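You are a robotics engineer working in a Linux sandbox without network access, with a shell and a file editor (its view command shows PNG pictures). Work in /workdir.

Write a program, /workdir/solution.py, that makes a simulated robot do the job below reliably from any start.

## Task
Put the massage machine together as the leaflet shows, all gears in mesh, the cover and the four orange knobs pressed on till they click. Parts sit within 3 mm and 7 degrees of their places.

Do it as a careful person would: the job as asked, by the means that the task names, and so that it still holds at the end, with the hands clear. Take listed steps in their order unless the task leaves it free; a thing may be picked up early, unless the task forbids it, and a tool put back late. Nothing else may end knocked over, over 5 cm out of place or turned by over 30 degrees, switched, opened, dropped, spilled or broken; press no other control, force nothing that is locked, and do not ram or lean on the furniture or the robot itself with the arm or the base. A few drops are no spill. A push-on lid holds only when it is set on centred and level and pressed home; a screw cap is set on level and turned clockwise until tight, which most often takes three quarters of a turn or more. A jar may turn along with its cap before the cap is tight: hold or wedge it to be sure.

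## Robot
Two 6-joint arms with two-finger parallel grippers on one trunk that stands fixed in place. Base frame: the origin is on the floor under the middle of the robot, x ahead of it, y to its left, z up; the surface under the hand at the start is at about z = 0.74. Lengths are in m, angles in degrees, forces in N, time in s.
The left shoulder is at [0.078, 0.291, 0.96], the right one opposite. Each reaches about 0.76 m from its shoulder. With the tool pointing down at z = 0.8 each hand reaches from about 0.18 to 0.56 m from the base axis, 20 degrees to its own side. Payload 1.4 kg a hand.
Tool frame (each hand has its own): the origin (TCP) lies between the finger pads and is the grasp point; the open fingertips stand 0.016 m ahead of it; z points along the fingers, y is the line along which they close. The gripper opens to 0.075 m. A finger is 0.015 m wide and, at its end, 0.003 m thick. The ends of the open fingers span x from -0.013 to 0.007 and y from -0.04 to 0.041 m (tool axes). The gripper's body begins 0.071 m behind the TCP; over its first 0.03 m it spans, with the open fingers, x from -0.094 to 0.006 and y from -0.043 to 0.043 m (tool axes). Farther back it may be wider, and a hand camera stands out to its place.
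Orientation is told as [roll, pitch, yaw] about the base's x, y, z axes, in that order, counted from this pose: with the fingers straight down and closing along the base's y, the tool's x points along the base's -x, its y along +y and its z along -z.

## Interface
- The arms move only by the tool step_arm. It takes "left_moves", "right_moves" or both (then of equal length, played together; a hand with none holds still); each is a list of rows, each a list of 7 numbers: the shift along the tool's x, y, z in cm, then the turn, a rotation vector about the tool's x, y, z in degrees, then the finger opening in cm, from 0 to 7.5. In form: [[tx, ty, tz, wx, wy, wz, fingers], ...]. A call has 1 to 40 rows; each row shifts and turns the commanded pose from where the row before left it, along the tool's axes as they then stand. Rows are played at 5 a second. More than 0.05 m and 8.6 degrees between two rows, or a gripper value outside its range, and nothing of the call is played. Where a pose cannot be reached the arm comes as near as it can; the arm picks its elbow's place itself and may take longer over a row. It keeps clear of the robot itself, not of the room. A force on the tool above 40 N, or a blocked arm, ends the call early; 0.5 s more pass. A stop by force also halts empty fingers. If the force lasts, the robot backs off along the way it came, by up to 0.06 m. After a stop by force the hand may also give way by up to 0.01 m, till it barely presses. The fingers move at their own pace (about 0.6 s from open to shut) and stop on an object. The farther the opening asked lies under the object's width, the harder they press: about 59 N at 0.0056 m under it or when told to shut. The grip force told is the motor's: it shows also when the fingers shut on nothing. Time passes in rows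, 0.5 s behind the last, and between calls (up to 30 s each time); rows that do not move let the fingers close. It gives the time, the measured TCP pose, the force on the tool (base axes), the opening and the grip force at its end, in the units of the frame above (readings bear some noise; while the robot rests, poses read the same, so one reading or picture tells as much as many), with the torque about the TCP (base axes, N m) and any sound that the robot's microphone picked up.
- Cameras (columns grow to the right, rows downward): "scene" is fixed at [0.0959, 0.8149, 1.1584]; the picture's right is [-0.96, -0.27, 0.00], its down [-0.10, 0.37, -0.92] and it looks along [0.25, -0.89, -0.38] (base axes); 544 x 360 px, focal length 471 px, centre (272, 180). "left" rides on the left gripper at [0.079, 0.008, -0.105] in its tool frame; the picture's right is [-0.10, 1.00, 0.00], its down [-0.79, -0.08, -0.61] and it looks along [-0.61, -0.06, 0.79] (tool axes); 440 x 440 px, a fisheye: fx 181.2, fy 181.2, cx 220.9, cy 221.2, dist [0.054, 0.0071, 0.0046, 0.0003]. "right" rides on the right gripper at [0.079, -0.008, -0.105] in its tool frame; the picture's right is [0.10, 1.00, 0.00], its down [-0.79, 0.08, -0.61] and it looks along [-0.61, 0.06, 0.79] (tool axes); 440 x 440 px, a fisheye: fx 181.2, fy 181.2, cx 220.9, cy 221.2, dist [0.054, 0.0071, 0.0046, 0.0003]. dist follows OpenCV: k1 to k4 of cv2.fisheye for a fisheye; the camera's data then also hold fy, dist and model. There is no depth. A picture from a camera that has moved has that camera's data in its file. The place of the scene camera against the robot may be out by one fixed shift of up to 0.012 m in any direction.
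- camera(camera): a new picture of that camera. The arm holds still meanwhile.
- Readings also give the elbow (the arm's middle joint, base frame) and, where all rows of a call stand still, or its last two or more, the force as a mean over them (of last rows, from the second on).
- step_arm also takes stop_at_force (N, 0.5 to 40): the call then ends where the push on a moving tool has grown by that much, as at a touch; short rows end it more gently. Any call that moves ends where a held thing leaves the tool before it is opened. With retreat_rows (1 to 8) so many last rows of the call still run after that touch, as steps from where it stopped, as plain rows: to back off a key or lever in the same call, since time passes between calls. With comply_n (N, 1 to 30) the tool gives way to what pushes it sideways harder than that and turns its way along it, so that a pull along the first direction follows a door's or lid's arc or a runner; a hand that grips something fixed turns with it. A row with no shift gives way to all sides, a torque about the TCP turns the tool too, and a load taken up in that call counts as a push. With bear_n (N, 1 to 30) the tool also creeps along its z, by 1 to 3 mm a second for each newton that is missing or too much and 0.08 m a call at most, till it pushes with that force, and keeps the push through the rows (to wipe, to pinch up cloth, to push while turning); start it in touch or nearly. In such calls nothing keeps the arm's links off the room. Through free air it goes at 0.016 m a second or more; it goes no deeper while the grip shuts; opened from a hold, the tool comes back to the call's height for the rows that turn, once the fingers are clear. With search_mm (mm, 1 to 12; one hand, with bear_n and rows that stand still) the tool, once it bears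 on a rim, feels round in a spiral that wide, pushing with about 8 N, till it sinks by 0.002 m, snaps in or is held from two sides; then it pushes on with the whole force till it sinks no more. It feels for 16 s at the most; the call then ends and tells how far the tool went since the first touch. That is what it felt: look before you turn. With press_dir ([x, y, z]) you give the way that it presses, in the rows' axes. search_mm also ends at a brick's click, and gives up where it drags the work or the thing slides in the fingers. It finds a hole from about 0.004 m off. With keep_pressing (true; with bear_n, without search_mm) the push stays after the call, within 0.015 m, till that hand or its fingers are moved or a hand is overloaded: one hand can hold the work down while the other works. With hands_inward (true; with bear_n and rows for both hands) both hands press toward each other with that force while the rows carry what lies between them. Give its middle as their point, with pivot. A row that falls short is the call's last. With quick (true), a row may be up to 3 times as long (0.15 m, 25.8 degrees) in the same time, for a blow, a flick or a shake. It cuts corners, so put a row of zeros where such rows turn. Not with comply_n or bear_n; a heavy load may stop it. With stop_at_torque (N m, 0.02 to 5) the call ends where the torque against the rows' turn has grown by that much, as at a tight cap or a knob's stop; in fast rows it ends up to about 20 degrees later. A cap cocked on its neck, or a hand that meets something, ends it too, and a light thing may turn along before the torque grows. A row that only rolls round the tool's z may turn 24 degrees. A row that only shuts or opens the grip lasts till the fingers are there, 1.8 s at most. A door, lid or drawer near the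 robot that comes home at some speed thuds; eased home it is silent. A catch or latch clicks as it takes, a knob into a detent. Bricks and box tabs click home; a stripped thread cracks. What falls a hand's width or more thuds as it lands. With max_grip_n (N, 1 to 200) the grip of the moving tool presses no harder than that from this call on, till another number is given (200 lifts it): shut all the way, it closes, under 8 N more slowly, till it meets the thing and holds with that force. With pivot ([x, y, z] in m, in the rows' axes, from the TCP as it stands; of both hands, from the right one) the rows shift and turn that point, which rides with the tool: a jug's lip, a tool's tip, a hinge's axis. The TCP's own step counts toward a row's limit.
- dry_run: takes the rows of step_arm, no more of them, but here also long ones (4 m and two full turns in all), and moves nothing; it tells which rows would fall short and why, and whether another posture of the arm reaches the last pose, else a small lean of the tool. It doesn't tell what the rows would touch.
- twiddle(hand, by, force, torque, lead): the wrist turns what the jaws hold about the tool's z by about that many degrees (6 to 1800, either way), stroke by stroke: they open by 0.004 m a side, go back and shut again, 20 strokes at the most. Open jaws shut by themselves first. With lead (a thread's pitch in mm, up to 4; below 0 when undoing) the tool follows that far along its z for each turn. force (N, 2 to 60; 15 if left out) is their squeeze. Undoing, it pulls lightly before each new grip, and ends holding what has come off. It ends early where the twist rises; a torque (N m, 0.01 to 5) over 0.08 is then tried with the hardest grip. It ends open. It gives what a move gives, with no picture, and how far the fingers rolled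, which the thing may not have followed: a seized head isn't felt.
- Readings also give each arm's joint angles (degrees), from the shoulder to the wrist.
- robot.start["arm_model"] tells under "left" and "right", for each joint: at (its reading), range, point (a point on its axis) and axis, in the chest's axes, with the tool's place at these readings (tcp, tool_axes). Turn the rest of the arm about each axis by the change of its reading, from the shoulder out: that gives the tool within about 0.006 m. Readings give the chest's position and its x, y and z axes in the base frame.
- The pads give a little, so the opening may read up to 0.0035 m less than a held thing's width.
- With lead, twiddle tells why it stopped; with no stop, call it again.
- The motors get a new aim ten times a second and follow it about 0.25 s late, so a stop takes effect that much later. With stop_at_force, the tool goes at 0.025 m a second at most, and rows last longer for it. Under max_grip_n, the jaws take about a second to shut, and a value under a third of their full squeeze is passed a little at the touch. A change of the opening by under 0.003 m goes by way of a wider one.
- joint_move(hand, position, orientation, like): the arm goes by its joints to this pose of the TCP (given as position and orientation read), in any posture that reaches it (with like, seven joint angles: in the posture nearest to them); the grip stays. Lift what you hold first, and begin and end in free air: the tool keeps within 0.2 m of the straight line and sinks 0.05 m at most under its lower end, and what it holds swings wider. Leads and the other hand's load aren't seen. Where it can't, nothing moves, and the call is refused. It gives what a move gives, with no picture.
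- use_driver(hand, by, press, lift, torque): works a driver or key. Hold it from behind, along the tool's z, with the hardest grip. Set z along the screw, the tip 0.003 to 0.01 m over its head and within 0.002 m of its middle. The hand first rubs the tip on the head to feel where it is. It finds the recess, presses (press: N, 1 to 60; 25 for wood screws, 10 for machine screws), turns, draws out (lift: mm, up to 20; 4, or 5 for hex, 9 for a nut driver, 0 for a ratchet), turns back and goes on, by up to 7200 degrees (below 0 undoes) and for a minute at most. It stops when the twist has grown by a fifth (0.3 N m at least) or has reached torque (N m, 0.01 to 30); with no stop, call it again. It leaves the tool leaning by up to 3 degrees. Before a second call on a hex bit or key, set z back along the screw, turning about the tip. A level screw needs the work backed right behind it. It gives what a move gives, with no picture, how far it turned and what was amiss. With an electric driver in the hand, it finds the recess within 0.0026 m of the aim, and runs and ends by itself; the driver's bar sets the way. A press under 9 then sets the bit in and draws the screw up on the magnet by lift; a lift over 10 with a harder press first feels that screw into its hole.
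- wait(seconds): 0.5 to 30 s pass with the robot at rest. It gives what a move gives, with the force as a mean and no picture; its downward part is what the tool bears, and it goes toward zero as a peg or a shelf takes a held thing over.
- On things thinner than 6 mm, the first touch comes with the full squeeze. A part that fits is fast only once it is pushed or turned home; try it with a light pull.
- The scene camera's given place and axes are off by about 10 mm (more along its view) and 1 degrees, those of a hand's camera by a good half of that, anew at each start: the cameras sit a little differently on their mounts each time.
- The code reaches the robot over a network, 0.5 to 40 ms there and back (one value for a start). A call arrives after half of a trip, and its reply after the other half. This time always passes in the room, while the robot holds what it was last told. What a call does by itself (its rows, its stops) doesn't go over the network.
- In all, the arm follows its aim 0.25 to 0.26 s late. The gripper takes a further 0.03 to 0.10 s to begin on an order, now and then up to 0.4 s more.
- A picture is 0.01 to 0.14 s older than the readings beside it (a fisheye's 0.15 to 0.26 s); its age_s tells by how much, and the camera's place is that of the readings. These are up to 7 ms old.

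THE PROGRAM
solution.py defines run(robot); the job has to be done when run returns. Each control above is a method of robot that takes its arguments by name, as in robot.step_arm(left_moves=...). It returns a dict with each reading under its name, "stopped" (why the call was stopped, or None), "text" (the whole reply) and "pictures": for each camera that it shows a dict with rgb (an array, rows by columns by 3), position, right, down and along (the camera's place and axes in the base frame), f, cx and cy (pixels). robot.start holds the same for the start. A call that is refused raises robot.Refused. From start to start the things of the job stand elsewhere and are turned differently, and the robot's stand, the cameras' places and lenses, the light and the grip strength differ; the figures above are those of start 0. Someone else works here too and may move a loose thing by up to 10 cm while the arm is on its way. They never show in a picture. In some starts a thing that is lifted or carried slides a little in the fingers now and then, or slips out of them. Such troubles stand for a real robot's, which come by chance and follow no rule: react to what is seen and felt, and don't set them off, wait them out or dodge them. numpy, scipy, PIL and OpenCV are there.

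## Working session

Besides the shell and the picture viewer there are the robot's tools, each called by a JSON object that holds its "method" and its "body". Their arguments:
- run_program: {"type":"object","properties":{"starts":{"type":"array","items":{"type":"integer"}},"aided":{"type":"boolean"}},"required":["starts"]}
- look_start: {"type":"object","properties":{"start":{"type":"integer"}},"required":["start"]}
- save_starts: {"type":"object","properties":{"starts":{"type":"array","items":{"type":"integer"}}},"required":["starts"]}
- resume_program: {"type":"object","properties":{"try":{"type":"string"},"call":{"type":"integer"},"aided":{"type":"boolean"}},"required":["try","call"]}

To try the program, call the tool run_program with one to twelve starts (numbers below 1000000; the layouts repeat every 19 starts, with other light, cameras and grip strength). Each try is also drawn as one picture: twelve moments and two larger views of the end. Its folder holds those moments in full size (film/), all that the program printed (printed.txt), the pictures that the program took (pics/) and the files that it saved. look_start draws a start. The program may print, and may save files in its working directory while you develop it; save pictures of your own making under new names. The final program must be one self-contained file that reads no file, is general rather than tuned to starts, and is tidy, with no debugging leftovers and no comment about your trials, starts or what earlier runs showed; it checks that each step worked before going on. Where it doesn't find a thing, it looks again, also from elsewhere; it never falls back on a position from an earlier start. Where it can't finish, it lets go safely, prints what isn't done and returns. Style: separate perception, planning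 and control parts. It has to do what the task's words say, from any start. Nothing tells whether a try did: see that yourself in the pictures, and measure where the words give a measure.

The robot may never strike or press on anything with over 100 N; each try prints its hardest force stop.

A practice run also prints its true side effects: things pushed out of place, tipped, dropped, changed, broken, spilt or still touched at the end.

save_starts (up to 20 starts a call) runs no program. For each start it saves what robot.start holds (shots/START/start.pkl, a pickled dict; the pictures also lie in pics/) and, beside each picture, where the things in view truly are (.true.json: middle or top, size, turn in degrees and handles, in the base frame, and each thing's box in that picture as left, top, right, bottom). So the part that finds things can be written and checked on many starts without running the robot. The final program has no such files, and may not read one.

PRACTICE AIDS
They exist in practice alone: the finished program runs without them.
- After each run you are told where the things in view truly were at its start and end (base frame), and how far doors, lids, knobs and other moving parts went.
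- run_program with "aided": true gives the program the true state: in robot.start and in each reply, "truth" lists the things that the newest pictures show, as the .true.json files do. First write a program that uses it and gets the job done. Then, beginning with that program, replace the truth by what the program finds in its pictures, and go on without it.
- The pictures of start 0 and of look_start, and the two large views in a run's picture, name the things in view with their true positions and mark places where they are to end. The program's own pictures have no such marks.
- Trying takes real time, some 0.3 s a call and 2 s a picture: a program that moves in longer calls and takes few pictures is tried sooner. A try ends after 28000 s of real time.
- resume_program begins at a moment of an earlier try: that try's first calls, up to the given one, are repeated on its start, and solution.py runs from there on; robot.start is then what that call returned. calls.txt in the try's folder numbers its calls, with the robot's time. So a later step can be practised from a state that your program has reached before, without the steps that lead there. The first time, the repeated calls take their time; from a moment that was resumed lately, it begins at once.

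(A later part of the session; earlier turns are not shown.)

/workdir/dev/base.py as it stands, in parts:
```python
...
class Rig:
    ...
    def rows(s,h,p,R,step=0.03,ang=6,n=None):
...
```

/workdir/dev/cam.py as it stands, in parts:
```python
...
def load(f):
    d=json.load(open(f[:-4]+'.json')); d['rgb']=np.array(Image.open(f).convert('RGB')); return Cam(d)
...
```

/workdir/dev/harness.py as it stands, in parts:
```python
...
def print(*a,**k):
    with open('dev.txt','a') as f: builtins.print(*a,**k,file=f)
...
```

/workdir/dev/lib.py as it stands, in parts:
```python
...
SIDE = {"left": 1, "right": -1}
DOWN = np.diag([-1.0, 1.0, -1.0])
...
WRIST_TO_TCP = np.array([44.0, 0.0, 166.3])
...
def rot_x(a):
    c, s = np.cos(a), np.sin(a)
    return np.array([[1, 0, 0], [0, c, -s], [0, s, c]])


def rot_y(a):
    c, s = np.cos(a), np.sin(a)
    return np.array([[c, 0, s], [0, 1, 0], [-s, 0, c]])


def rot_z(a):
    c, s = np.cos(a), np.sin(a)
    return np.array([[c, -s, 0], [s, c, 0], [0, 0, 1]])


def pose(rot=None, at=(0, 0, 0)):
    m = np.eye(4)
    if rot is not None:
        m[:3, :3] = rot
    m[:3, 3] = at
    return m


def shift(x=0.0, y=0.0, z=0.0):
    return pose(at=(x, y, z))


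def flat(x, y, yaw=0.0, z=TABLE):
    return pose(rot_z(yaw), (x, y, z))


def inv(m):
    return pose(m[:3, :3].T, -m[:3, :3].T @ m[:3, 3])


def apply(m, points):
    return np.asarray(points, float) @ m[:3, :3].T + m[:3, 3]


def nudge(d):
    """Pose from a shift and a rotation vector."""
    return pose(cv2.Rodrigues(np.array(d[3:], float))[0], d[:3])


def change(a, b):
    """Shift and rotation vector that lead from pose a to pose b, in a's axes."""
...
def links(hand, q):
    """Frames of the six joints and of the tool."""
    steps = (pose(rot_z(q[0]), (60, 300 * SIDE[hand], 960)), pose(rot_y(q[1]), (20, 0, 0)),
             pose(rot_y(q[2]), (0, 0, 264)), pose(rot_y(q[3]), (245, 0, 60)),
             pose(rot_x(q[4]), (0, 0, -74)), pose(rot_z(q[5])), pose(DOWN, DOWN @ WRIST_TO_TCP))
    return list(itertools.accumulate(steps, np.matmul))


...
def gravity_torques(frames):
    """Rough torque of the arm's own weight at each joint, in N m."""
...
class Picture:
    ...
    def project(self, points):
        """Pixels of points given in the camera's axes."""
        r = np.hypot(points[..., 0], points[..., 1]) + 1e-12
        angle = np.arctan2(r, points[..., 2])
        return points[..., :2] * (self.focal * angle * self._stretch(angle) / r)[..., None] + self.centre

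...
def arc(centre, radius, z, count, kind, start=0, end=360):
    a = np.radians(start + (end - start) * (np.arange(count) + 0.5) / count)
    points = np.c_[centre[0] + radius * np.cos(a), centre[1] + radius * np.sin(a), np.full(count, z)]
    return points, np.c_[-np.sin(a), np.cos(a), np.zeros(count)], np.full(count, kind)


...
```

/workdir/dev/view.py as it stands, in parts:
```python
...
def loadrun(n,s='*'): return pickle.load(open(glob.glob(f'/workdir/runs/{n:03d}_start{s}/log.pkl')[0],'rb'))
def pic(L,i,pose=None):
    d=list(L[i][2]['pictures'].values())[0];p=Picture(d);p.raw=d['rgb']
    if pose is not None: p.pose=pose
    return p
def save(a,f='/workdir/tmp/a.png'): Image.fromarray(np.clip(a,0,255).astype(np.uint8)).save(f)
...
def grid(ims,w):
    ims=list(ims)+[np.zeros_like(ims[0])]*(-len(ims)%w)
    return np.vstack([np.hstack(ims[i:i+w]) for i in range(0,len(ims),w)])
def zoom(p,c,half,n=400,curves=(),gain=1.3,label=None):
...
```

View /workdir/tmp/a.png

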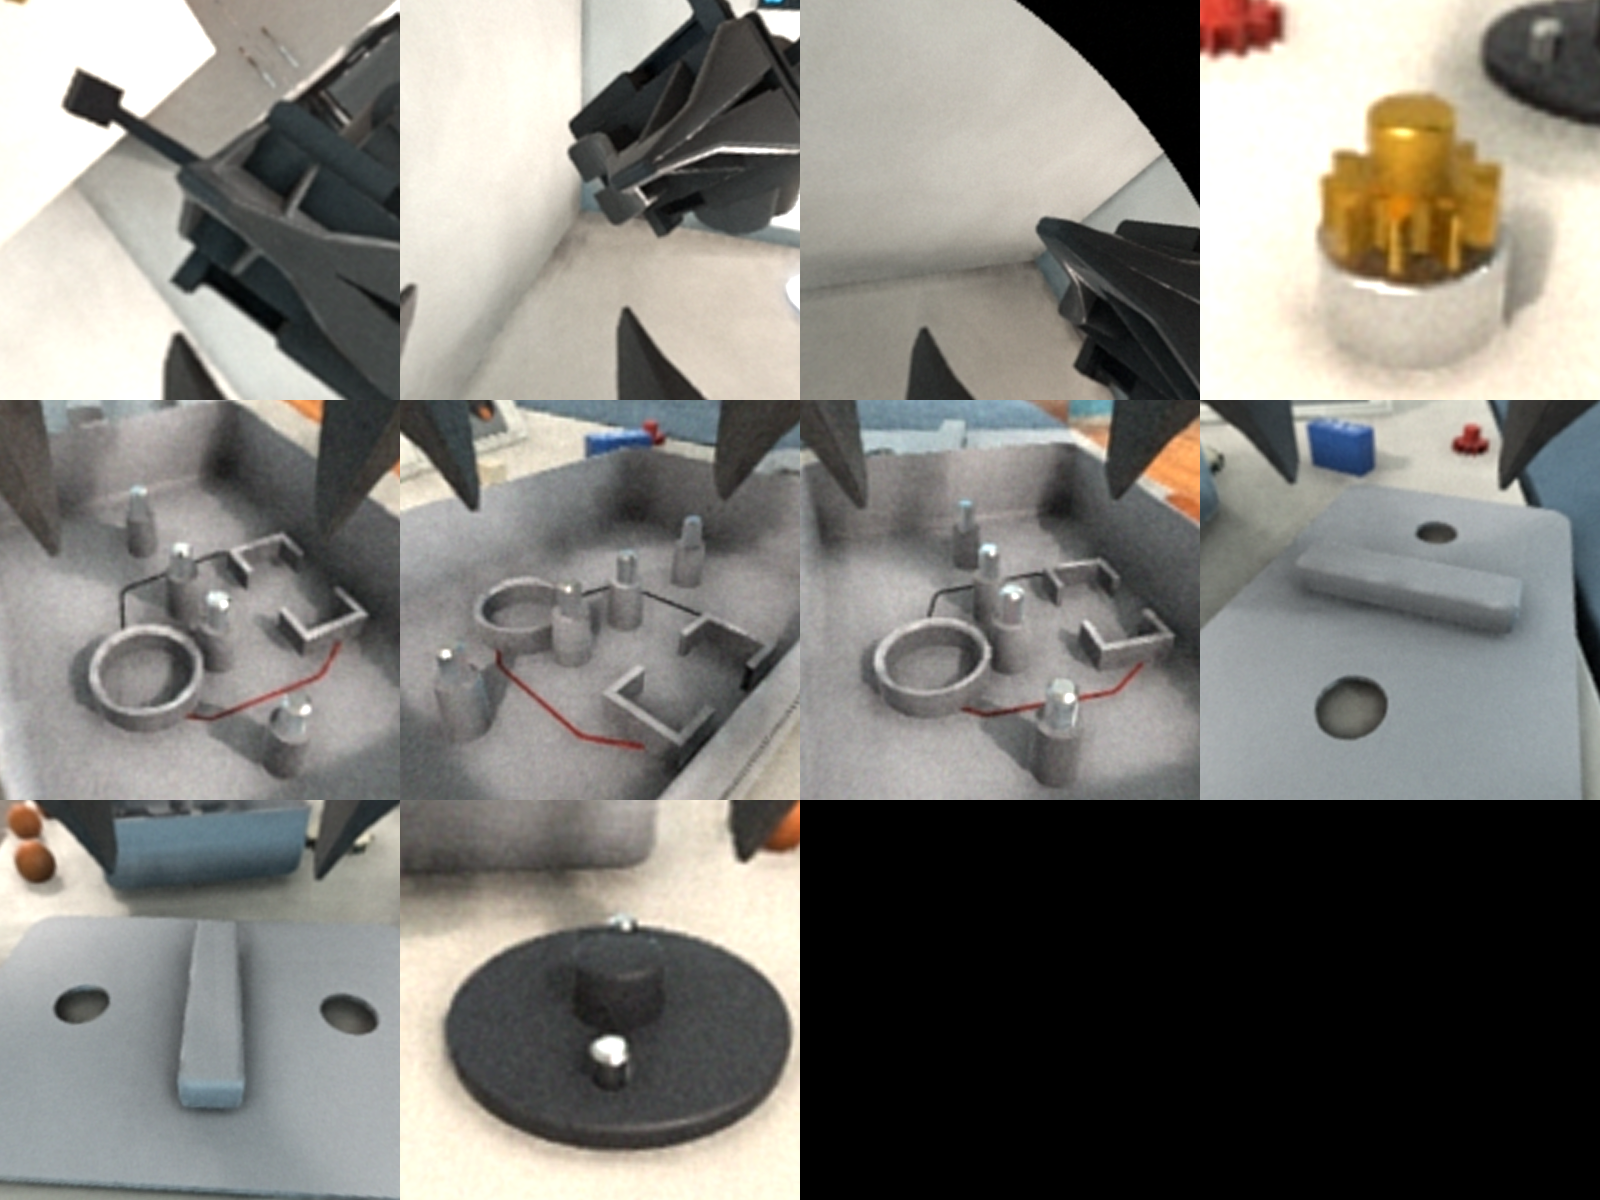

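```bash
cd /workdir && cat > tmp/v3.py <<'E'
import sys;sys.path.insert(0,'dev')
from view import *
L,N=loadrun(12,1)
ims=[]
at=[n['at'][0] for n in N if n['kind']=='view motor'][0]
for n in N:
    if 'motor' in n['kind']:
        p=pic(L,n['call'],n['pose']);c=apply(inv(p.pose),at+arc((0,0),7,20,12,0)[0]);ims.append(zoom(p,p.project(c).mean(0),60,300,[c],label=n['kind']))
save(grid(ims,5))
E
python tmp/v3.py
cat > tmp/c1.py <<'E'
import sys;sys.path.insert(0,'dev')
from view import *
D=[]
for r,s in [(10,s) for s in range(10)]+[(11,s) for s in range(10,19)]+[(12,1),(12,10)]:
    L,N=loadrun(r,s);cal=[n for n in N if n['kind']=='cal'][0]['cal']
    D.append((r,s,cal,[n for n in N if n.get('fit') and (n['kind']=='housing' or 'view' in n['kind'])]))
pickle.dump(D,open('tmp/c1.pkl','wb'))
S=np.array([np.r_[d[2]['state'][:36]] for d in D]+[d[2]['state'][36:72] for d in D])
for nm,sl in zip('off base mount sag play drift'.split(),range(6)):
    k=np.array([57.3]*6) if sl in(0,3,4) else np.array([1,1,1,57.3,57.3,57.3])
    print(nm,'L',S[:21,6*sl:6*sl+6].mean(0)*k,'R',S[21:,6*sl:6*sl+6].mean(0)*k,'sd',S[:,6*sl:6*sl+6].std(0)*k)
E
python tmp/c1.py
```

```text
off L [-0.12  0.17  0.02 -0.36  0.7  -0.16] R [-0.41  0.54 -0.02  0.59  0.26  0.28] sd [0.9  0.77 0.64 2.21 1.7  2.08]
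base L [-0.91 -0.01  2.64 -0.14 -1.17  0.01] R [ 0.99 -0.12  1.47  0.03 -1.12 -0.13] sd [4.18 2.1  3.55 0.35 0.33 0.18]
mount L [ 0.22  0.08 -0.07  0.06  0.13 -0.23] R [ 0.24 -0.05 -0.07 -0.13  0.17  0.13] sd [0.07 0.1  0.02 0.24 0.27 0.28]
sag L [0.   0.09 0.04 0.29 0.36 0.  ] R [0.   0.06 0.03 0.29 0.36 0.  ] sd [0.   0.04 0.02 0.27 0.1  0.  ]
play L [-0.03 -0.02  0.01 -0.02 -0.07 -0.01] R [-0.03 -0.02  0.01 -0.03 -0.07  0.01] sd [0.03 0.02 0.03 0.02 0.03 0.02]
drift L [ 0.  0.  0. -0. -0. -0.] R [ 0. -0. -0.  0.  0.  0.] sd [0. 0. 0. 0. 0. 0.]
```

View /workdir/tmp/a.png

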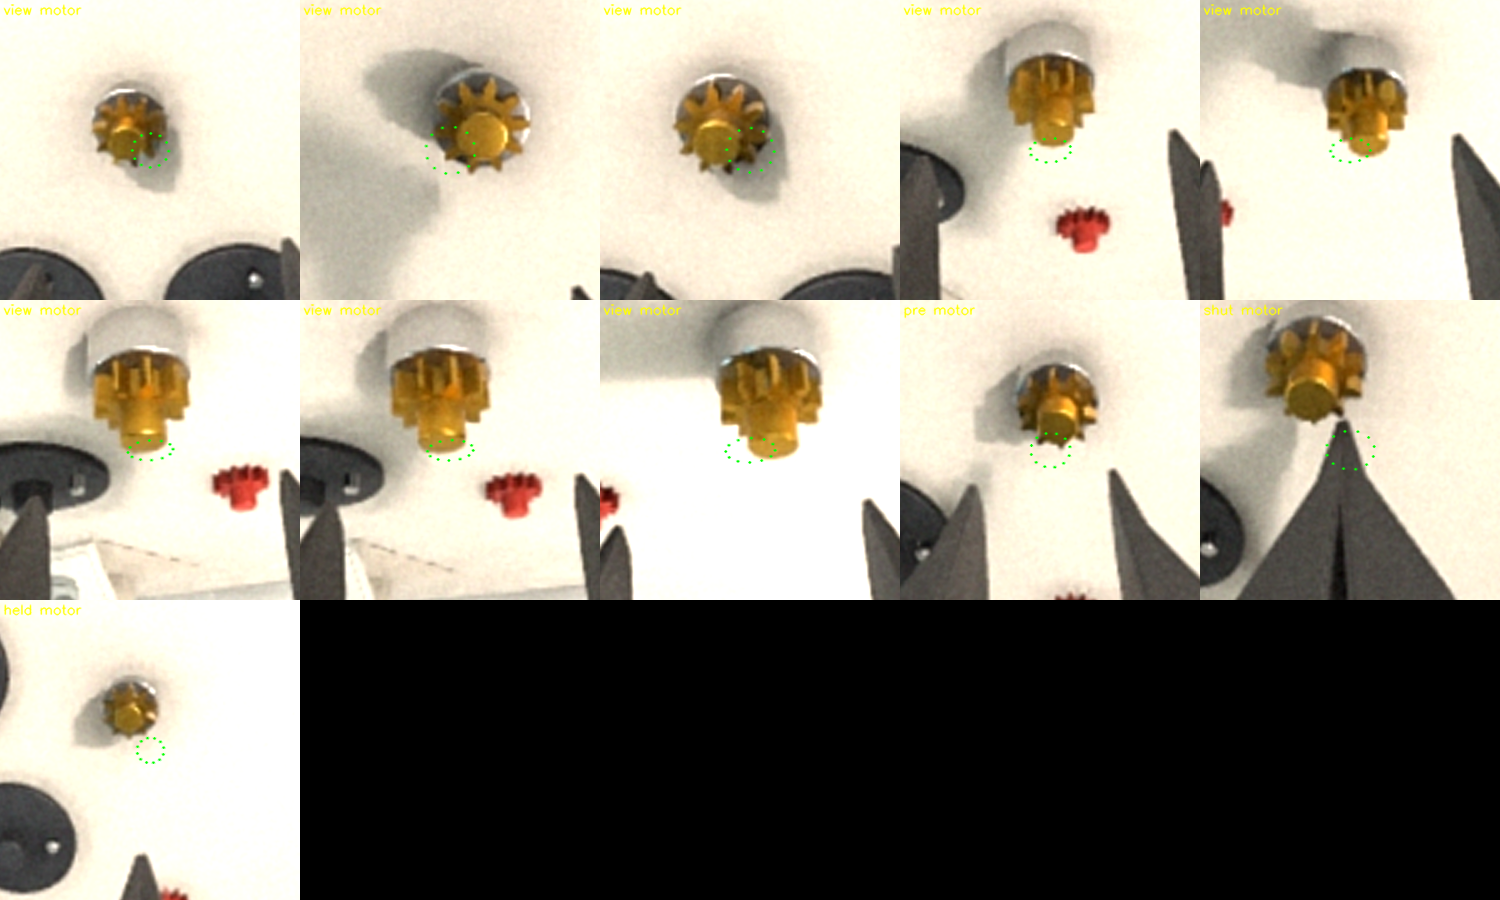

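```bash
cd /workdir && cat > tmp/c2.py <<'E'
import sys;sys.path.insert(0,'dev')
from view import *
D=pickle.load(open('tmp/c1.pkl','rb'))
G=dict(off=6,base=6,mount=6,sag=6,play=6,ln=5,gain=6,cam=3,hz=1,link=15,sin=6,cos=6)
IX={};j=0
for k,n in G.items(): IX[k]=slice(j,j+n);j+=n
NP=j
def cam(h,q,play,x,mount):
    g=lambda k:x[IX[k]];ln=g('ln');lk=g('link').reshape(5,3)
    t=q+g('off')+g('sag')*gravity_torques(links(h,q))+g('play')*play+g('gain')*q+g('sin')*np.sin(q)+g('cos')*(np.cos(q)-1)
    sh=shift(60,300*SIDE[h],900)
    M=sh@nudge(g('base'))@inv(sh)@pose(rot_z(t[0]),(60,300*SIDE[h],960))@nudge(np.r_[0,0,0,lk[0]])@pose(rot_y(t[1]),(20+ln[4],0,0))@nudge(np.r_[0,0,0,lk[1]])@pose(rot_y(t[2]),(0,0,264+ln[0]))@nudge(np.r_[0,0,0,lk[2]])@pose(rot_y(t[3]),(245+ln[1],0,60))@nudge(np.r_[0,0,0,lk[3]])@pose(rot_x(t[4]),(0,0,-74-ln[2]))@nudge(np.r_[0,0,0,lk[4]])@pose(rot_z(t[5]))@pose(DOWN,DOWN@(WRIST_TO_TCP+[0,0,ln[3]]))
    return M@nudge(g('mount'))@mount
R=[]
for r,s,cal,V in D:
    hx=cal['state'][72:75];rows=[]
    for n in V:
        h=n['hand'];x=np.zeros(NP);x[:30]=cal['state'][36*(h=='right'):][:30];f=n['fit']
        def seen(x,hx):
            S=inv(cam(h,n['q'],n['play'],x,cal['mounts'][h]))@flat(*hx);S=S.copy();S[:3,3]*=1+x[IX['cam']][0];return S@shift(z=x[IX['hz']][0])
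        S=seen(x,hx);J=np.array([change(S,seen(x+1e-5*e,hx))/1e-5 for e in np.eye(NP)]).T;Jh=np.array([change(S,seen(x,hx+1e-5*e))/1e-5 for e in np.eye(3)]).T
        Jd=J[:,IX['mount']];Cm=np.linalg.inv(f['info']+1e-9*np.eye(6))
        y=change(S,f['seen'])+Cm@f['pull']+J@x
        rows.append((h,J,Jh,y,Cm,Jd))
    R.append(rows)
pickle.dump((R,IX,NP),open('tmp/c2.pkl','wb'))
E
python tmp/c2.py; cat > tmp/c3.py <<'E'
import numpy as np,pickle
from scipy.linalg import block_diag
np.set_printoptions(precision=3,suppress=True,linewidth=200)
R,IX,NP=pickle.load(open('tmp/c2.pkl','rb'))
R=R[:19]+R[19:]
def build(rows):
    J=np.vstack([r[1] for r in rows]);Jl=np.vstack([r[1]*(r[0]=='left') for r in rows]);Jr=J-Jl
    return J,Jl,Jr,np.vstack([r[2] for r in rows]),np.concatenate([r[3] for r in rows]),block_diag(*[r[4] for r in rows]),block_diag(*[r[5][:,:3]@r[5][:,:3].T for r in rows]),block_diag(*[r[5][:,3:]@r[5][:,3:].T for r in rows])
B=[build(r) for r in R]
U=np.ones(NP)
for k in IX:
    if k in('off','sag','play','gain','link','sin','cos'): U[IX[k]]=np.pi/180
U[IX['base']][3:]=U[IX['mount']][3:]=np.pi/180;U[IX['cam']]=.01
name=[f'{k}{i}' for k in IX for i in range(IX[k].stop-IX[k].start)]
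def vec(d):
    v=np.zeros(NP)
    for k,x in d.items(): v[IX[k]]=x
    return v
own=vec(dict(off=[1,1,1,2.5,2.5,2.5],base=[5,5,5,.5,.5,.3],mount=[.3]*3+[.55]*3,sag=[0,.03,.03,.2,.1,0],play=.03))
sh=vec(dict(off=0,base=[0]*6,mount=[1]*3+[.2]*3,sag=[0,1,1,3,3,3],play=.5))
def run(own,sh,nz,both=None):
    A=np.diag(1/(sh*U+1e-9)**2);b=np.zeros(NP);c=0
    for J,Jl,Jr,Jh,y,Cm,Dt,Dr in B:
        v=(own*U)**2;C=(Jl*v)@Jl.T+(Jr*v)@Jr.T+(Jh*[2500,2500,.1])@Jh.T+Cm*nz[0]**2+Dt*nz[1]**2+Dr*(nz[2]*np.pi/180)**2
        if both is not None: C+=(J*(both*U)**2)@J.T
        Lc=np.linalg.cholesky(C);Z=np.linalg.solve(Lc,np.c_[J,y]);A+=Z[:,:-1].T@Z[:,:-1];b+=Z[:,:-1].T@Z[:,-1];c+=Z[:,-1]@Z[:,-1]+2*np.log(np.diag(Lc)).sum()
    s=1/np.sqrt(np.diag(A));As=A*s[:,None]*s;x=s*np.linalg.solve(As,b*s)
    return .5*(c-b@x+np.linalg.slogdet(As)[1]-2*np.log(s).sum()+2*np.log(sh*U+1e-9).sum()),x/U,s*np.sqrt(np.diag(np.linalg.inv(As)))/U
def opt_noise(own,sh,nz):
    nz=list(nz);best=run(own,sh,nz)[0]
    for _ in range(3):
        for i in range(3):
            for f in (.7,1.4):
                n2=list(nz);n2[i]*=f;c=run(own,sh,n2)[0]
                if c<best: best,nz=c,n2
    return nz,best
def rep(x,sd): print('   ',{name[i]:f'{x[i]:.2f}±{sd[i]:.2f}' for i in range(NP) if sd[i]>1e-5 and abs(x[i])>2*sd[i]})
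if __name__=='__main__':
    nz,c=opt_noise(own,sh,[1,.4,.12]);print(nz,c);rep(*run(own,sh,nz)[1:])
    for k,v in dict(base=[10]*3+[2]*3,off=2,ln=5,gain=3,cam=1,hz=3,link=1).items():
        s2=sh.copy();s2[IX[k]]=v;c2,x,sd=run(own,s2,nz);print('shared',k,round(c2-c,1));rep(x,sd)
        o2=own.copy();o2[IX[k]]=np.array(v)/4;print('own',k,round(run(o2,sh,nz)[0]-c,1))
E
time python tmp/c3.py
```

```text
[1, 0.5599999999999999, 0.04115999999999999] -2825.9233984414473
    {'mount0': '1.26±0.12', 'mount2': '-2.74±0.43', 'sag1': '0.05±0.01', 'sag3': '0.26±0.08', 'play0': '-0.11±0.01', 'play1': '-0.06±0.01', 'play3': '-0.07±0.01', 'play4': '-0.10±0.01', 'play5': '-0.04±0.01'}
shared base -61.3
    {'base4': '-1.05±0.09', 'base5': '-0.54±0.22', 'mount0': '1.08±0.13', 'mount2': '-2.53±0.48', 'sag1': '0.05±0.01', 'sag3': '0.27±0.08', 'play0': '-0.10±0.01', 'play1': '-0.06±0.01', 'play3': '-0.07±0.01', 'play4': '-0.10±0.01', 'play5': '-0.05±0.01'}
own base -5.0
shared off -0.9
    {'off0': '-0.55±0.22', 'off1': '0.81±0.22', 'mount0': '1.36±0.13', 'mount2': '-2.78±0.44', 'sag1': '0.03±0.01', 'sag3': '0.27±0.08', 'play0': '-0.11±0.01', 'play1': '-0.06±0.01', 'play3': '-0.07±0.01', 'play4': '-0.10±0.01', 'play5': '-0.04±0.01'}
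own off 467.8
shared ln -57.7
    {'mount0': '1.63±0.15', 'sag1': '0.04±0.01', 'sag3': '0.54±0.10', 'play0': '-0.13±0.01', 'play1': '-0.06±0.01', 'play3': '-0.04±0.01', 'play4': '-0.11±0.01', 'play5': '-0.04±0.01', 'ln0': '2.28±0.27', 'ln1': '1.22±0.41', 'ln3': '-2.57±1.20'}
own ln -40.3
shared gain -42.6
    {'mount0': '1.43±0.14', 'mount2': '-2.63±0.44', 'sag3': '0.72±0.13', 'play0': '-0.13±0.01', 'play1': '-0.05±0.01', 'play2': '-0.03±0.01', 'play3': '-0.04±0.01', 'play4': '-0.10±0.01', 'play5': '-0.05±0.01', 'gain0': '0.12±0.04', 'gain1': '0.63±0.18', 'gain2': '0.58±0.06', 'gain3': '0.47±0.11'}
own gain 123.0
shared cam -64.0
    {'mount0': '0.90±0.13', 'mount2': '-2.01±0.43', 'sag1': '0.05±0.01', 'sag3': '0.57±0.08', 'play0': '-0.14±0.01', 'play1': '-0.06±0.01', 'play3': '-0.04±0.01', 'play4': '-0.11±0.01', 'play5': '-0.04±0.01', 'cam0': '0.71±0.06'}
own cam -27.9
shared hz 1.0
    {'mount0': '1.27±0.13', 'mount2': '-2.67±0.47', 'sag1': '0.05±0.01', 'sag3': '0.27±0.08', 'play0': '-0.11±0.01', 'play1': '-0.06±0.01', 'play3': '-0.07±0.01', 'play4': '-0.10±0.01', 'play5': '-0.04±0.01'}
own hz 0.2
shared link 5.9
    {'mount0': '1.30±0.13', 'mount2': '-3.00±0.45', 'sag1': '0.03±0.01', 'sag3': '0.24±0.08', 'play0': '-0.11±0.01', 'play1': '-0.06±0.01', 'play3': '-0.07±0.01', 'play4': '-0.10±0.01', 'play5': '-0.04±0.01', 'link2': '-0.75±0.23', 'link5': '0.16±0.05', 'link6': '0.12±0.04'}
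own link 35.4
real	0m0.510s
user	0m0.906s
sys	0m0.032s
```

```bash
cd /workdir && cat > tmp/c4.py <<'E'
import sys;sys.path.insert(0,'tmp')
from c3 import *
big=vec(dict(off=2,base=[10]*3+[2]*3,mount=[3]*3+[.5]*3,sag=1,play=.3,ln=5,gain=3,cam=1,hz=3,link=1,sin=2,cos=2))
sh=vec(dict(play=.3));both=np.zeros(NP);nz=[1,.5,.05];best=run(own,sh,nz,both)[0]
for it in range(9):
    o=[]
    for i in range(NP):
        if sh[i]==0: s2=sh.copy();s2[i]=big[i];o.append((run(own,s2,nz,both)[0]-best,i))
    o.sort();print([(name[i],round(c,1)) for c,i in o[:5]])
    if o[0][0]<-2: sh[o[0][1]]=big[o[0][1]];best+=o[0][0]
    if it%3==2:
      for _ in range(2):
        for v in (own,both,nz):
            for i in range(len(v)):
                for t in ([v[i]*.6,v[i]*1.6,0] if v[i] else [big[i]/4,big[i]/15]):
                    old=v[i];v[i]=t;c=run(own,sh,nz,both)[0]
                    if c<best-(2 if old==0 else -1 if t==0 else .1): best=c
                    else: v[i]=old
      print(best,nz);rep(*run(own,sh,nz,both)[1:]);print('own',{name[i]:round(float(own[i]),3) for i in range(NP) if own[i]});print('both',{name[i]:round(float(both[i]),3) for i in range(NP) if both[i]})
E
time OMP_NUM_THREADS=1 python tmp/c4.py | sed 's/np.float64//g'
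```

```text
[('ln3', (-159.0)), ('mount2', (-158.7)), ('mount0', (-128.0)), ('base4', (-88.9)), ('sag3', (-65.3))]
[('base4', (-78.8)), ('cam0', (-72.5)), ('mount0', (-61.3)), ('cos1', (-43.4)), ('gain1', (-31.8))]
[('cam0', (-74.1)), ('mount0', (-47.7)), ('cos1', (-34.6)), ('sag1', (-27.6)), ('link1', (-25.8))]Traceback (most recent call last):
  File "/workdir/tmp/c4.py", line 16, in <module>
    old=v[i];v[i]=t;c=run(own,sh,nz,both)[0]
                      ~~~^^^^^^^^^^^^^^^^
  File "/workdir/tmp/c3.py", line 26, in run
    Lc=np.linalg.cholesky(C);Z=np.linalg.solve(Lc,np.c_[J,y]);A+=Z[:,:-1].T@Z[:,:-1];b+=Z[:,:-1].T@Z[:,-1];c+=Z[:,-1]@Z[:,-1]+2*np.log(np.diag(Lc)).sum()
    r = gufunc(a, signature=signature)
    raise LinAlgError("Matrix is not positive definite")
numpy.linalg.LinAlgError: Matrix is not positive definite

real	0m6.319s
user	0m5.997s
sys	0m0.297s
```

```bash
cd /workdir; ls; wc -l src/*.py dev/*.py
```

```text
build.sh
dev
pics
runs
shots
solution.py
src
start0
tmp
     6 src/00_head.py
   132 src/10_geometry.py
   189 src/20_edges.py
    59 src/30_shapes.py
   122 src/40_calibration.py
   138 src/60_control.py
    91 dev/base.py
    36 dev/cam.py
    18 dev/e1.py
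    29 dev/e2.py
    34 dev/e3.py
    19 dev/e4.py
    39 dev/e5.py
    39 dev/e6.py
    50 dev/harness.py
   656 dev/lib.py
    13 dev/plot.py
   138 dev/trk.py
    30 dev/view.py
    67 dev/x1.py
    42 dev/x2.py
   113 dev/x3.py
  2060 total
```

```bash
cd /workdir; cat src/00_head.py src/10_geometry.py src/20_edges.py
```

```text
"""Assembles the massage machine with two arms and their hand cameras."""
import itertools

import cv2
import numpy as np
from scipy.spatial.transform import Rotation
# ----------------------------------------------------------------------------
# Geometry and kinematics (lengths in mm, angles in radians, poses as 4 x 4)
# ----------------------------------------------------------------------------
DEG = np.pi / 180
SIDE = {"left": 1, "right": -1}
DOWN = np.diag([-1.0, 1.0, -1.0])
TABLE = 740.0
WRIST_TO_TCP = np.array([44.0, 0.0, 166.3])
JOINT_LOW = np.radians([-140, -88, -65, -178, -88, -118])
JOINT_HIGH = np.radians([140, 118, 85, -2, 88, 118])


def rot_x(a):
    c, s = np.cos(a), np.sin(a)
    return np.array([[1, 0, 0], [0, c, -s], [0, s, c]])


def rot_y(a):
    c, s = np.cos(a), np.sin(a)
    return np.array([[c, 0, s], [0, 1, 0], [-s, 0, c]])


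def rot_z(a):
    c, s = np.cos(a), np.sin(a)
    return np.array([[c, -s, 0], [s, c, 0], [0, 0, 1]])


def pose(rot=None, at=(0, 0, 0)):
    m = np.eye(4)
    if rot is not None:
        m[:3, :3] = rot
    m[:3, 3] = at
    return m


def shift(x=0.0, y=0.0, z=0.0):
    return pose(at=(x, y, z))


def flat(x, y, yaw=0.0, z=TABLE):
    return pose(rot_z(yaw), (x, y, z))


def inv(m):
    return pose(m[:3, :3].T, -m[:3, :3].T @ m[:3, 3])


def apply(m, points):
    return np.asarray(points, float) @ m[:3, :3].T + m[:3, 3]


def nudge(d):
    """Pose from a shift and a rotation vector."""
    return pose(cv2.Rodrigues(np.array(d[3:], float))[0], d[:3])


def change(a, b):
    """Shift and rotation vector that lead from pose a to pose b, in a's axes."""
    m = inv(a) @ b
    sine = np.array([m[2, 1] - m[1, 2], m[0, 2] - m[2, 0], m[1, 0] - m[0, 1]]) / 2
    size = np.linalg.norm(sine)
    angle = np.arctan2(size, (np.trace(m) - 2) / 2)
    turn = sine * angle / max(size, 1e-15) if angle < 3 else Rotation.from_matrix(m[:3, :3]).as_rotvec()
    return np.concatenate([m[:3, 3], turn])


def between(a, b, u):
    return a @ nudge(change(a, b) * u)


def yaw_of(m):
    return np.arctan2(m[1, 0], m[0, 0])


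def wrap(a, period=2 * np.pi):
    return (a + period / 2) % period - period / 2


def unit(v):
    return v / np.linalg.norm(v, axis=-1, keepdims=True)


def tool_pose(at, yaw=0.0, lean=0.0):
    """Fingers down; with lean they point outward, about the line along which they close."""
    return pose(rot_z(yaw) @ rot_y(-lean) @ DOWN, at)


def links(hand, q):
    """Frames of the six joints and of the tool."""
    steps = (pose(rot_z(q[0]), (60, 300 * SIDE[hand], 960)), pose(rot_y(q[1]), (20, 0, 0)),
             pose(rot_y(q[2]), (0, 0, 264)), pose(rot_y(q[3]), (245, 0, 60)),
             pose(rot_x(q[4]), (0, 0, -74)), pose(rot_z(q[5])), pose(DOWN, DOWN @ WRIST_TO_TCP))
    return list(itertools.accumulate(steps, np.matmul))


def forward(hand, q):
    return links(hand, q)[-1]


def inverse(hand, tool):
    """Joint angles for a tool pose, or None where the arm is too short."""
    w = apply(tool, -WRIST_TO_TCP) - (60, 300 * SIDE[hand], 960)
    azimuth = np.arctan2(w[1], w[0])
    m = rot_z(-azimuth) @ tool[:3, :3] @ DOWN
    pitch = np.arctan2(m[0, 2], m[2, 2])
    out, up = np.hypot(w[0], w[1]) - 20 + 74 * np.sin(pitch), w[2] + 74 * np.cos(pitch)
    upper, fore = 264.0, np.hypot(245, 60)
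    c = (out ** 2 + up ** 2 - upper ** 2 - fore ** 2) / (2 * upper * fore)
    if abs(c) > 1:
        return None
    bend = np.arccos(c)
    shoulder = np.arctan2(out, up) - np.arctan2(fore * np.sin(bend), upper + fore * c)
    elbow = bend - np.pi / 2 + np.arctan2(60, 245)
    return np.array([azimuth, shoulder, elbow, pitch - shoulder - elbow,
                     -np.arcsin(np.clip(m[1, 2], -1, 1)), np.arctan2(m[1, 0], m[1, 1])])


def joint_room(q):
    """Angle left to the nearest end of a joint's range."""
    return -1.0 if q is None else min((q - JOINT_LOW).min(), (JOINT_HIGH - q).min())


def gravity_torques(frames):
    """Rough torque of the arm's own weight at each joint, in N m."""
    at = [f[:3, 3] for f in frames]
    masses = ((1.0, (at[1] + at[2]) / 2, 1), (1.0, (at[2] + at[3]) / 2, 2), (0.4, at[3], 3),
              (0.4, at[4], 4), (0.7, apply(frames[5], (0, 0, -70)), 5))
    torques = np.zeros(6)
    for j, column in enumerate((2, 1, 1, 1, 0, 2)):
        arm = sum(m * (p - at[j]) for m, p, k in masses if k >= j) * 9.81e-3
        torques[j] = frames[j][1, column] * arm[0] - frames[j][0, column] * arm[1]
    return torques
# ----------------------------------------------------------------------------
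# Perception: pictures, and fitting the edges of a shape to them
# ----------------------------------------------------------------------------
STEP, RIDGE, VALLEY, LIGHT, DARK, COOL, WARM, RED = range(8)  # how an edge looks, going inward
WIDE = ((8, 4), (5, 2), (3, 1), (2, 0.6))  # search range and tolerance of each pass, in pixels
NARROW = WIDE[1:]
WIDEST = ((12, 6),) + WIDE


class Picture:
    """A fisheye picture with its lens; `pose` is where the camera is believed to be."""

    def __init__(self, data):
        u, _, v = np.linalg.svd(np.c_[data["right"], data["down"], data["along"]])
        self.told = pose(u @ v, np.array(data["position"]) * 1000)
        self.pose = self.told
        self.focal, self.dist = data["f"], np.array(data["dist"])
        self.centre = np.array([data["cx"], data["cy"]])
        self.rgb = cv2.GaussianBlur(np.asarray(data["rgb"], np.float32), (0, 0), 0.5)
        rows, cols = np.indices(self.rgb.shape[:2])
        self.size = len(rows)
        self.inside = np.hypot(cols - (self.size - 1) / 2, rows - (self.size - 1) / 2) < self.size / 2 - 5
        self.usable = self.inside.copy()

    def _stretch(self, angle):
        return np.polyval(np.r_[self.dist[::-1], 1], angle ** 2)

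    def project(self, points):
        """Pixels of points given in the camera's axes."""
        r = np.hypot(points[..., 0], points[..., 1]) + 1e-12
        angle = np.arctan2(r, points[..., 2])
        return points[..., :2] * (self.focal * angle * self._stretch(angle) / r)[..., None] + self.centre

    def pixels(self, points):
        return self.project(apply(inv(self.pose), points))

    def rays(self, pixels):
        m = (np.asarray(pixels, float) - self.centre) / self.focal
        d = np.linalg.norm(m, axis=-1, keepdims=True) + 1e-12
        angle = d
        for _ in range(10):
            angle = d / self._stretch(angle)
        return np.concatenate([m * np.sin(angle) / d, np.cos(angle)], -1) @ self.pose[:3, :3].T

    def on_level(self, pixels, z):
        """Where the rays of these pixels meet a height."""
        rays = self.rays(pixels)
        return self.pose[:3, 3] + rays * (z - self.pose[2, 3]) / rays[..., 2:]

    def sample(self, pixels):
        p = np.asarray(pixels, np.float32)
        grid = p.reshape(-1, p.shape[-2], 2)
        out = cv2.remap(self.rgb, grid, None, cv2.INTER_CUBIC, borderMode=cv2.BORDER_REPLICATE)
        return out.reshape(p.shape[:-1] + (3,))

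    def shows(self, pixels):
        p = np.clip(np.rint(pixels), 0, self.size - 1).astype(int)
        return self.usable[p[..., 1], p[..., 0]]

    def hide(self, outlines, grow=2):
        """Rules out what lies behind these polygons, given in the camera's axes."""
        mask = np.zeros(self.usable.shape, np.uint8)
        for corners in outlines:
            dense = np.linspace(corners, np.roll(corners, -1, 0), 5, endpoint=False, axis=1).reshape(-1, 3)
            cv2.fillPoly(mask, [np.rint(self.project(dense) * 16).astype(np.int32)], 1, shift=4)
        disc = cv2.getStructuringElement(cv2.MORPH_ELLIPSE, (2 * grow + 1,) * 2)
        self.usable = self.usable & (cv2.dilate(mask, disc) == 0)

    def balance(self, pixels):
        """Takes the colour at these pixels as grey."""
        good = self.shows(pixels)
        if good.sum() > 10:
            colour = np.median(self.sample(pixels[good]), 0) + 1
            self.rgb = self.rgb * (colour.mean() / colour).astype(np.float32)


def edge_candidates(picture, pixels, normals, kinds, reach, count):
    """Offsets and weights of the strongest matching edges across each point."""
    offsets = np.arange(-reach - 2.5, reach + 2.51, 0.5)
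    across = pixels[:, None] + offsets[None, :, None] * normals[:, None]
    along = (normals[:, ::-1] * (1, -1))[:, None]
    colour = sum(picture.sample(across + t * along) for t in (-1.2, 0, 1.2)) / 3
    grey = colour.mean(-1)
    d = colour[:, 6:-4] - colour[:, 4:-6]
    ridge = 0.6 * (grey[:, 5:-5] - (grey[:, 1:-9] + grey[:, 9:-1]) / 2)
    light, cool = d.mean(-1), 2.5 * (d[..., 2] - d[..., 0])
    looks = [np.sqrt((d ** 2).mean(-1)), ridge, -ridge, light, -light, cool, -cool, 0.8 * (d[..., 0] - d[..., 1])]
    row = np.arange(len(kinds))
    strength = np.stack(looks)[kinds, row]
    middle = strength[:, 1:-1]
    peaks = np.zeros_like(strength)
    peaks[:, 1:-1] = np.where((middle > strength[:, :-2]) & (middle >= strength[:, 2:]), middle, 0)
    peaks *= picture.shows(across[:, 5:-5]) / (grey[:, 5:-5] + 25)
    best = np.argsort(-peaks, 1)[:, :count]
    weights = np.clip((peaks[row[:, None], best] - 0.012) / 0.06, 0, 1)
    best = np.clip(best, 1, strength.shape[1] - 2)
    a, b, c = (strength[row[:, None], best + k] for k in (-1, 0, 1))
    return offsets[5 + best] + 0.5 * np.clip(0.5 * (a - c) / np.minimum(a - 2 * b + c, -1e-6), -0.5, 0.5), weights


class Fit:
    """A shape's pose in a camera's axes, the share of its edges found, and what they tell about the pose."""

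    def __init__(self, seen):
        self.seen, self.score, self.count = seen, 0.0, 0
        self.info, self.pull = np.zeros((6, 6)), np.zeros(6)
        self.kinds, self.found = np.zeros(0, int), np.zeros(0)

    def share(self, *kinds, least=30):
        """The score of some kinds of edge alone; it is low where few of them are in view."""
        found = self.found[np.isin(self.kinds, kinds)] if kinds else self.found
        return found.sum() / max(len(found), least)


def fit_edges(picture, seen, shape, spread, passes=WIDE, prior=None):
    """Moves a shape till its edges lie on the picture's; `spread` is the doubt about the prior pose."""
    prior = seen if prior is None else prior
    spread = np.asarray(spread, float)
    stiffness = np.diag(spread ** -2.0) if spread.ndim == 1 else np.linalg.inv(spread)
    fit = Fit(seen)
    for reach, tolerance in passes:
        points, tangents, kinds = shape(inv(fit.seen)[:3, 3])
        pixels = picture.project(apply(fit.seen, points))
        keep = picture.shows(pixels)
        if keep.sum() < 10:
            return Fit(seen)
        points, tangents, kinds, pixels = points[keep], tangents[keep], kinds[keep], pixels[keep]
        normals = unit(picture.project(apply(fit.seen, points + 0.1 * tangents)) - pixels)[:, ::-1] * (1, -1)
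        offsets, weights = edge_candidates(picture, pixels, normals, kinds, reach, 3 if reach < 6 else 5)

        def across(moved):
            return ((picture.project(apply(fit.seen, moved)) - pixels) * normals).sum(-1)

        slope = (across(points + 0.01 * np.eye(3)[:, None]) / 0.01).T
        jacobian = np.c_[slope, np.cross(points, slope)]
        for _ in range(4):
            errors = offsets - across(points)[:, None]
            likely = weights * np.exp(-0.5 * (errors / tolerance) ** 2)
            total = likely.sum(1) + 1e-9
            weighted = jacobian.T * (total / (total + 0.3)) / (2 * tolerance) ** 2
            fit.info, pull = weighted @ jacobian, weighted @ ((likely * errors).sum(1) / total)
            step = np.linalg.solve(fit.info + stiffness, pull - stiffness @ change(prior, fit.seen))
            fit.seen, fit.pull = fit.seen @ nudge(step), pull - fit.info @ step
        fit.kinds, fit.found = kinds, likely.max(1)
        fit.score, fit.count = fit.found.mean(), len(points)
    return fit


def best_fit(picture, guesses, shape, spread, passes=WIDE, prior=None):
    return max((fit_edges(picture, g, shape, spread, passes, prior) for g in guesses), key=lambda f: f.score)


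def line(a, b, count, kind):
    a, b = np.array(a, float), np.array(b, float)
    points = a + (np.arange(count)[:, None] + 0.5) / count * (b - a)
    return points, np.tile(unit(b - a), (count, 1)), np.full(count, kind)


def arc(centre, radius, z, count, kind, start=0, end=360):
    a = np.radians(start + (end - start) * (np.arange(count) + 0.5) / count)
    points = np.c_[centre[0] + radius * np.cos(a), centre[1] + radius * np.sin(a), np.full(count, z)]
    return points, np.c_[-np.sin(a), np.cos(a), np.zeros(count)], np.full(count, kind)


def join(curves):
    return tuple(np.concatenate(part) for part in zip(*curves))


def only(curve, keep):
    return tuple(part[keep] for part in curve)


def rounded(a, b, radius, z, kind, gap=5.0):
    """Rectangle with half sides a and b and round corners."""
    curves = []
    for turn, (u, v) in enumerate(((a, b), (b, a), (a, b), (b, a))):
        side = [line((u, radius - v, z), (u, v - radius, z), max(2, int(2 * (v - radius) / gap)), kind)]
        if radius:
            side.append(arc((u - radius, v - radius), radius, z, 5, kind, 0, 90))
        points, tangents, kinds = join(side)
        r = rot_z(turn * np.pi / 2).T
        curves.append((points @ r, tangents @ r, kinds))
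    return join(curves)


def facing(curve, eye):
    """How far the upright wall under each point of an outline is turned to the eye."""
    view = unit(eye - curve[0])
    return curve[1][:, 1] * view[:, 0] - curve[1][:, 0] * view[:, 1]
```

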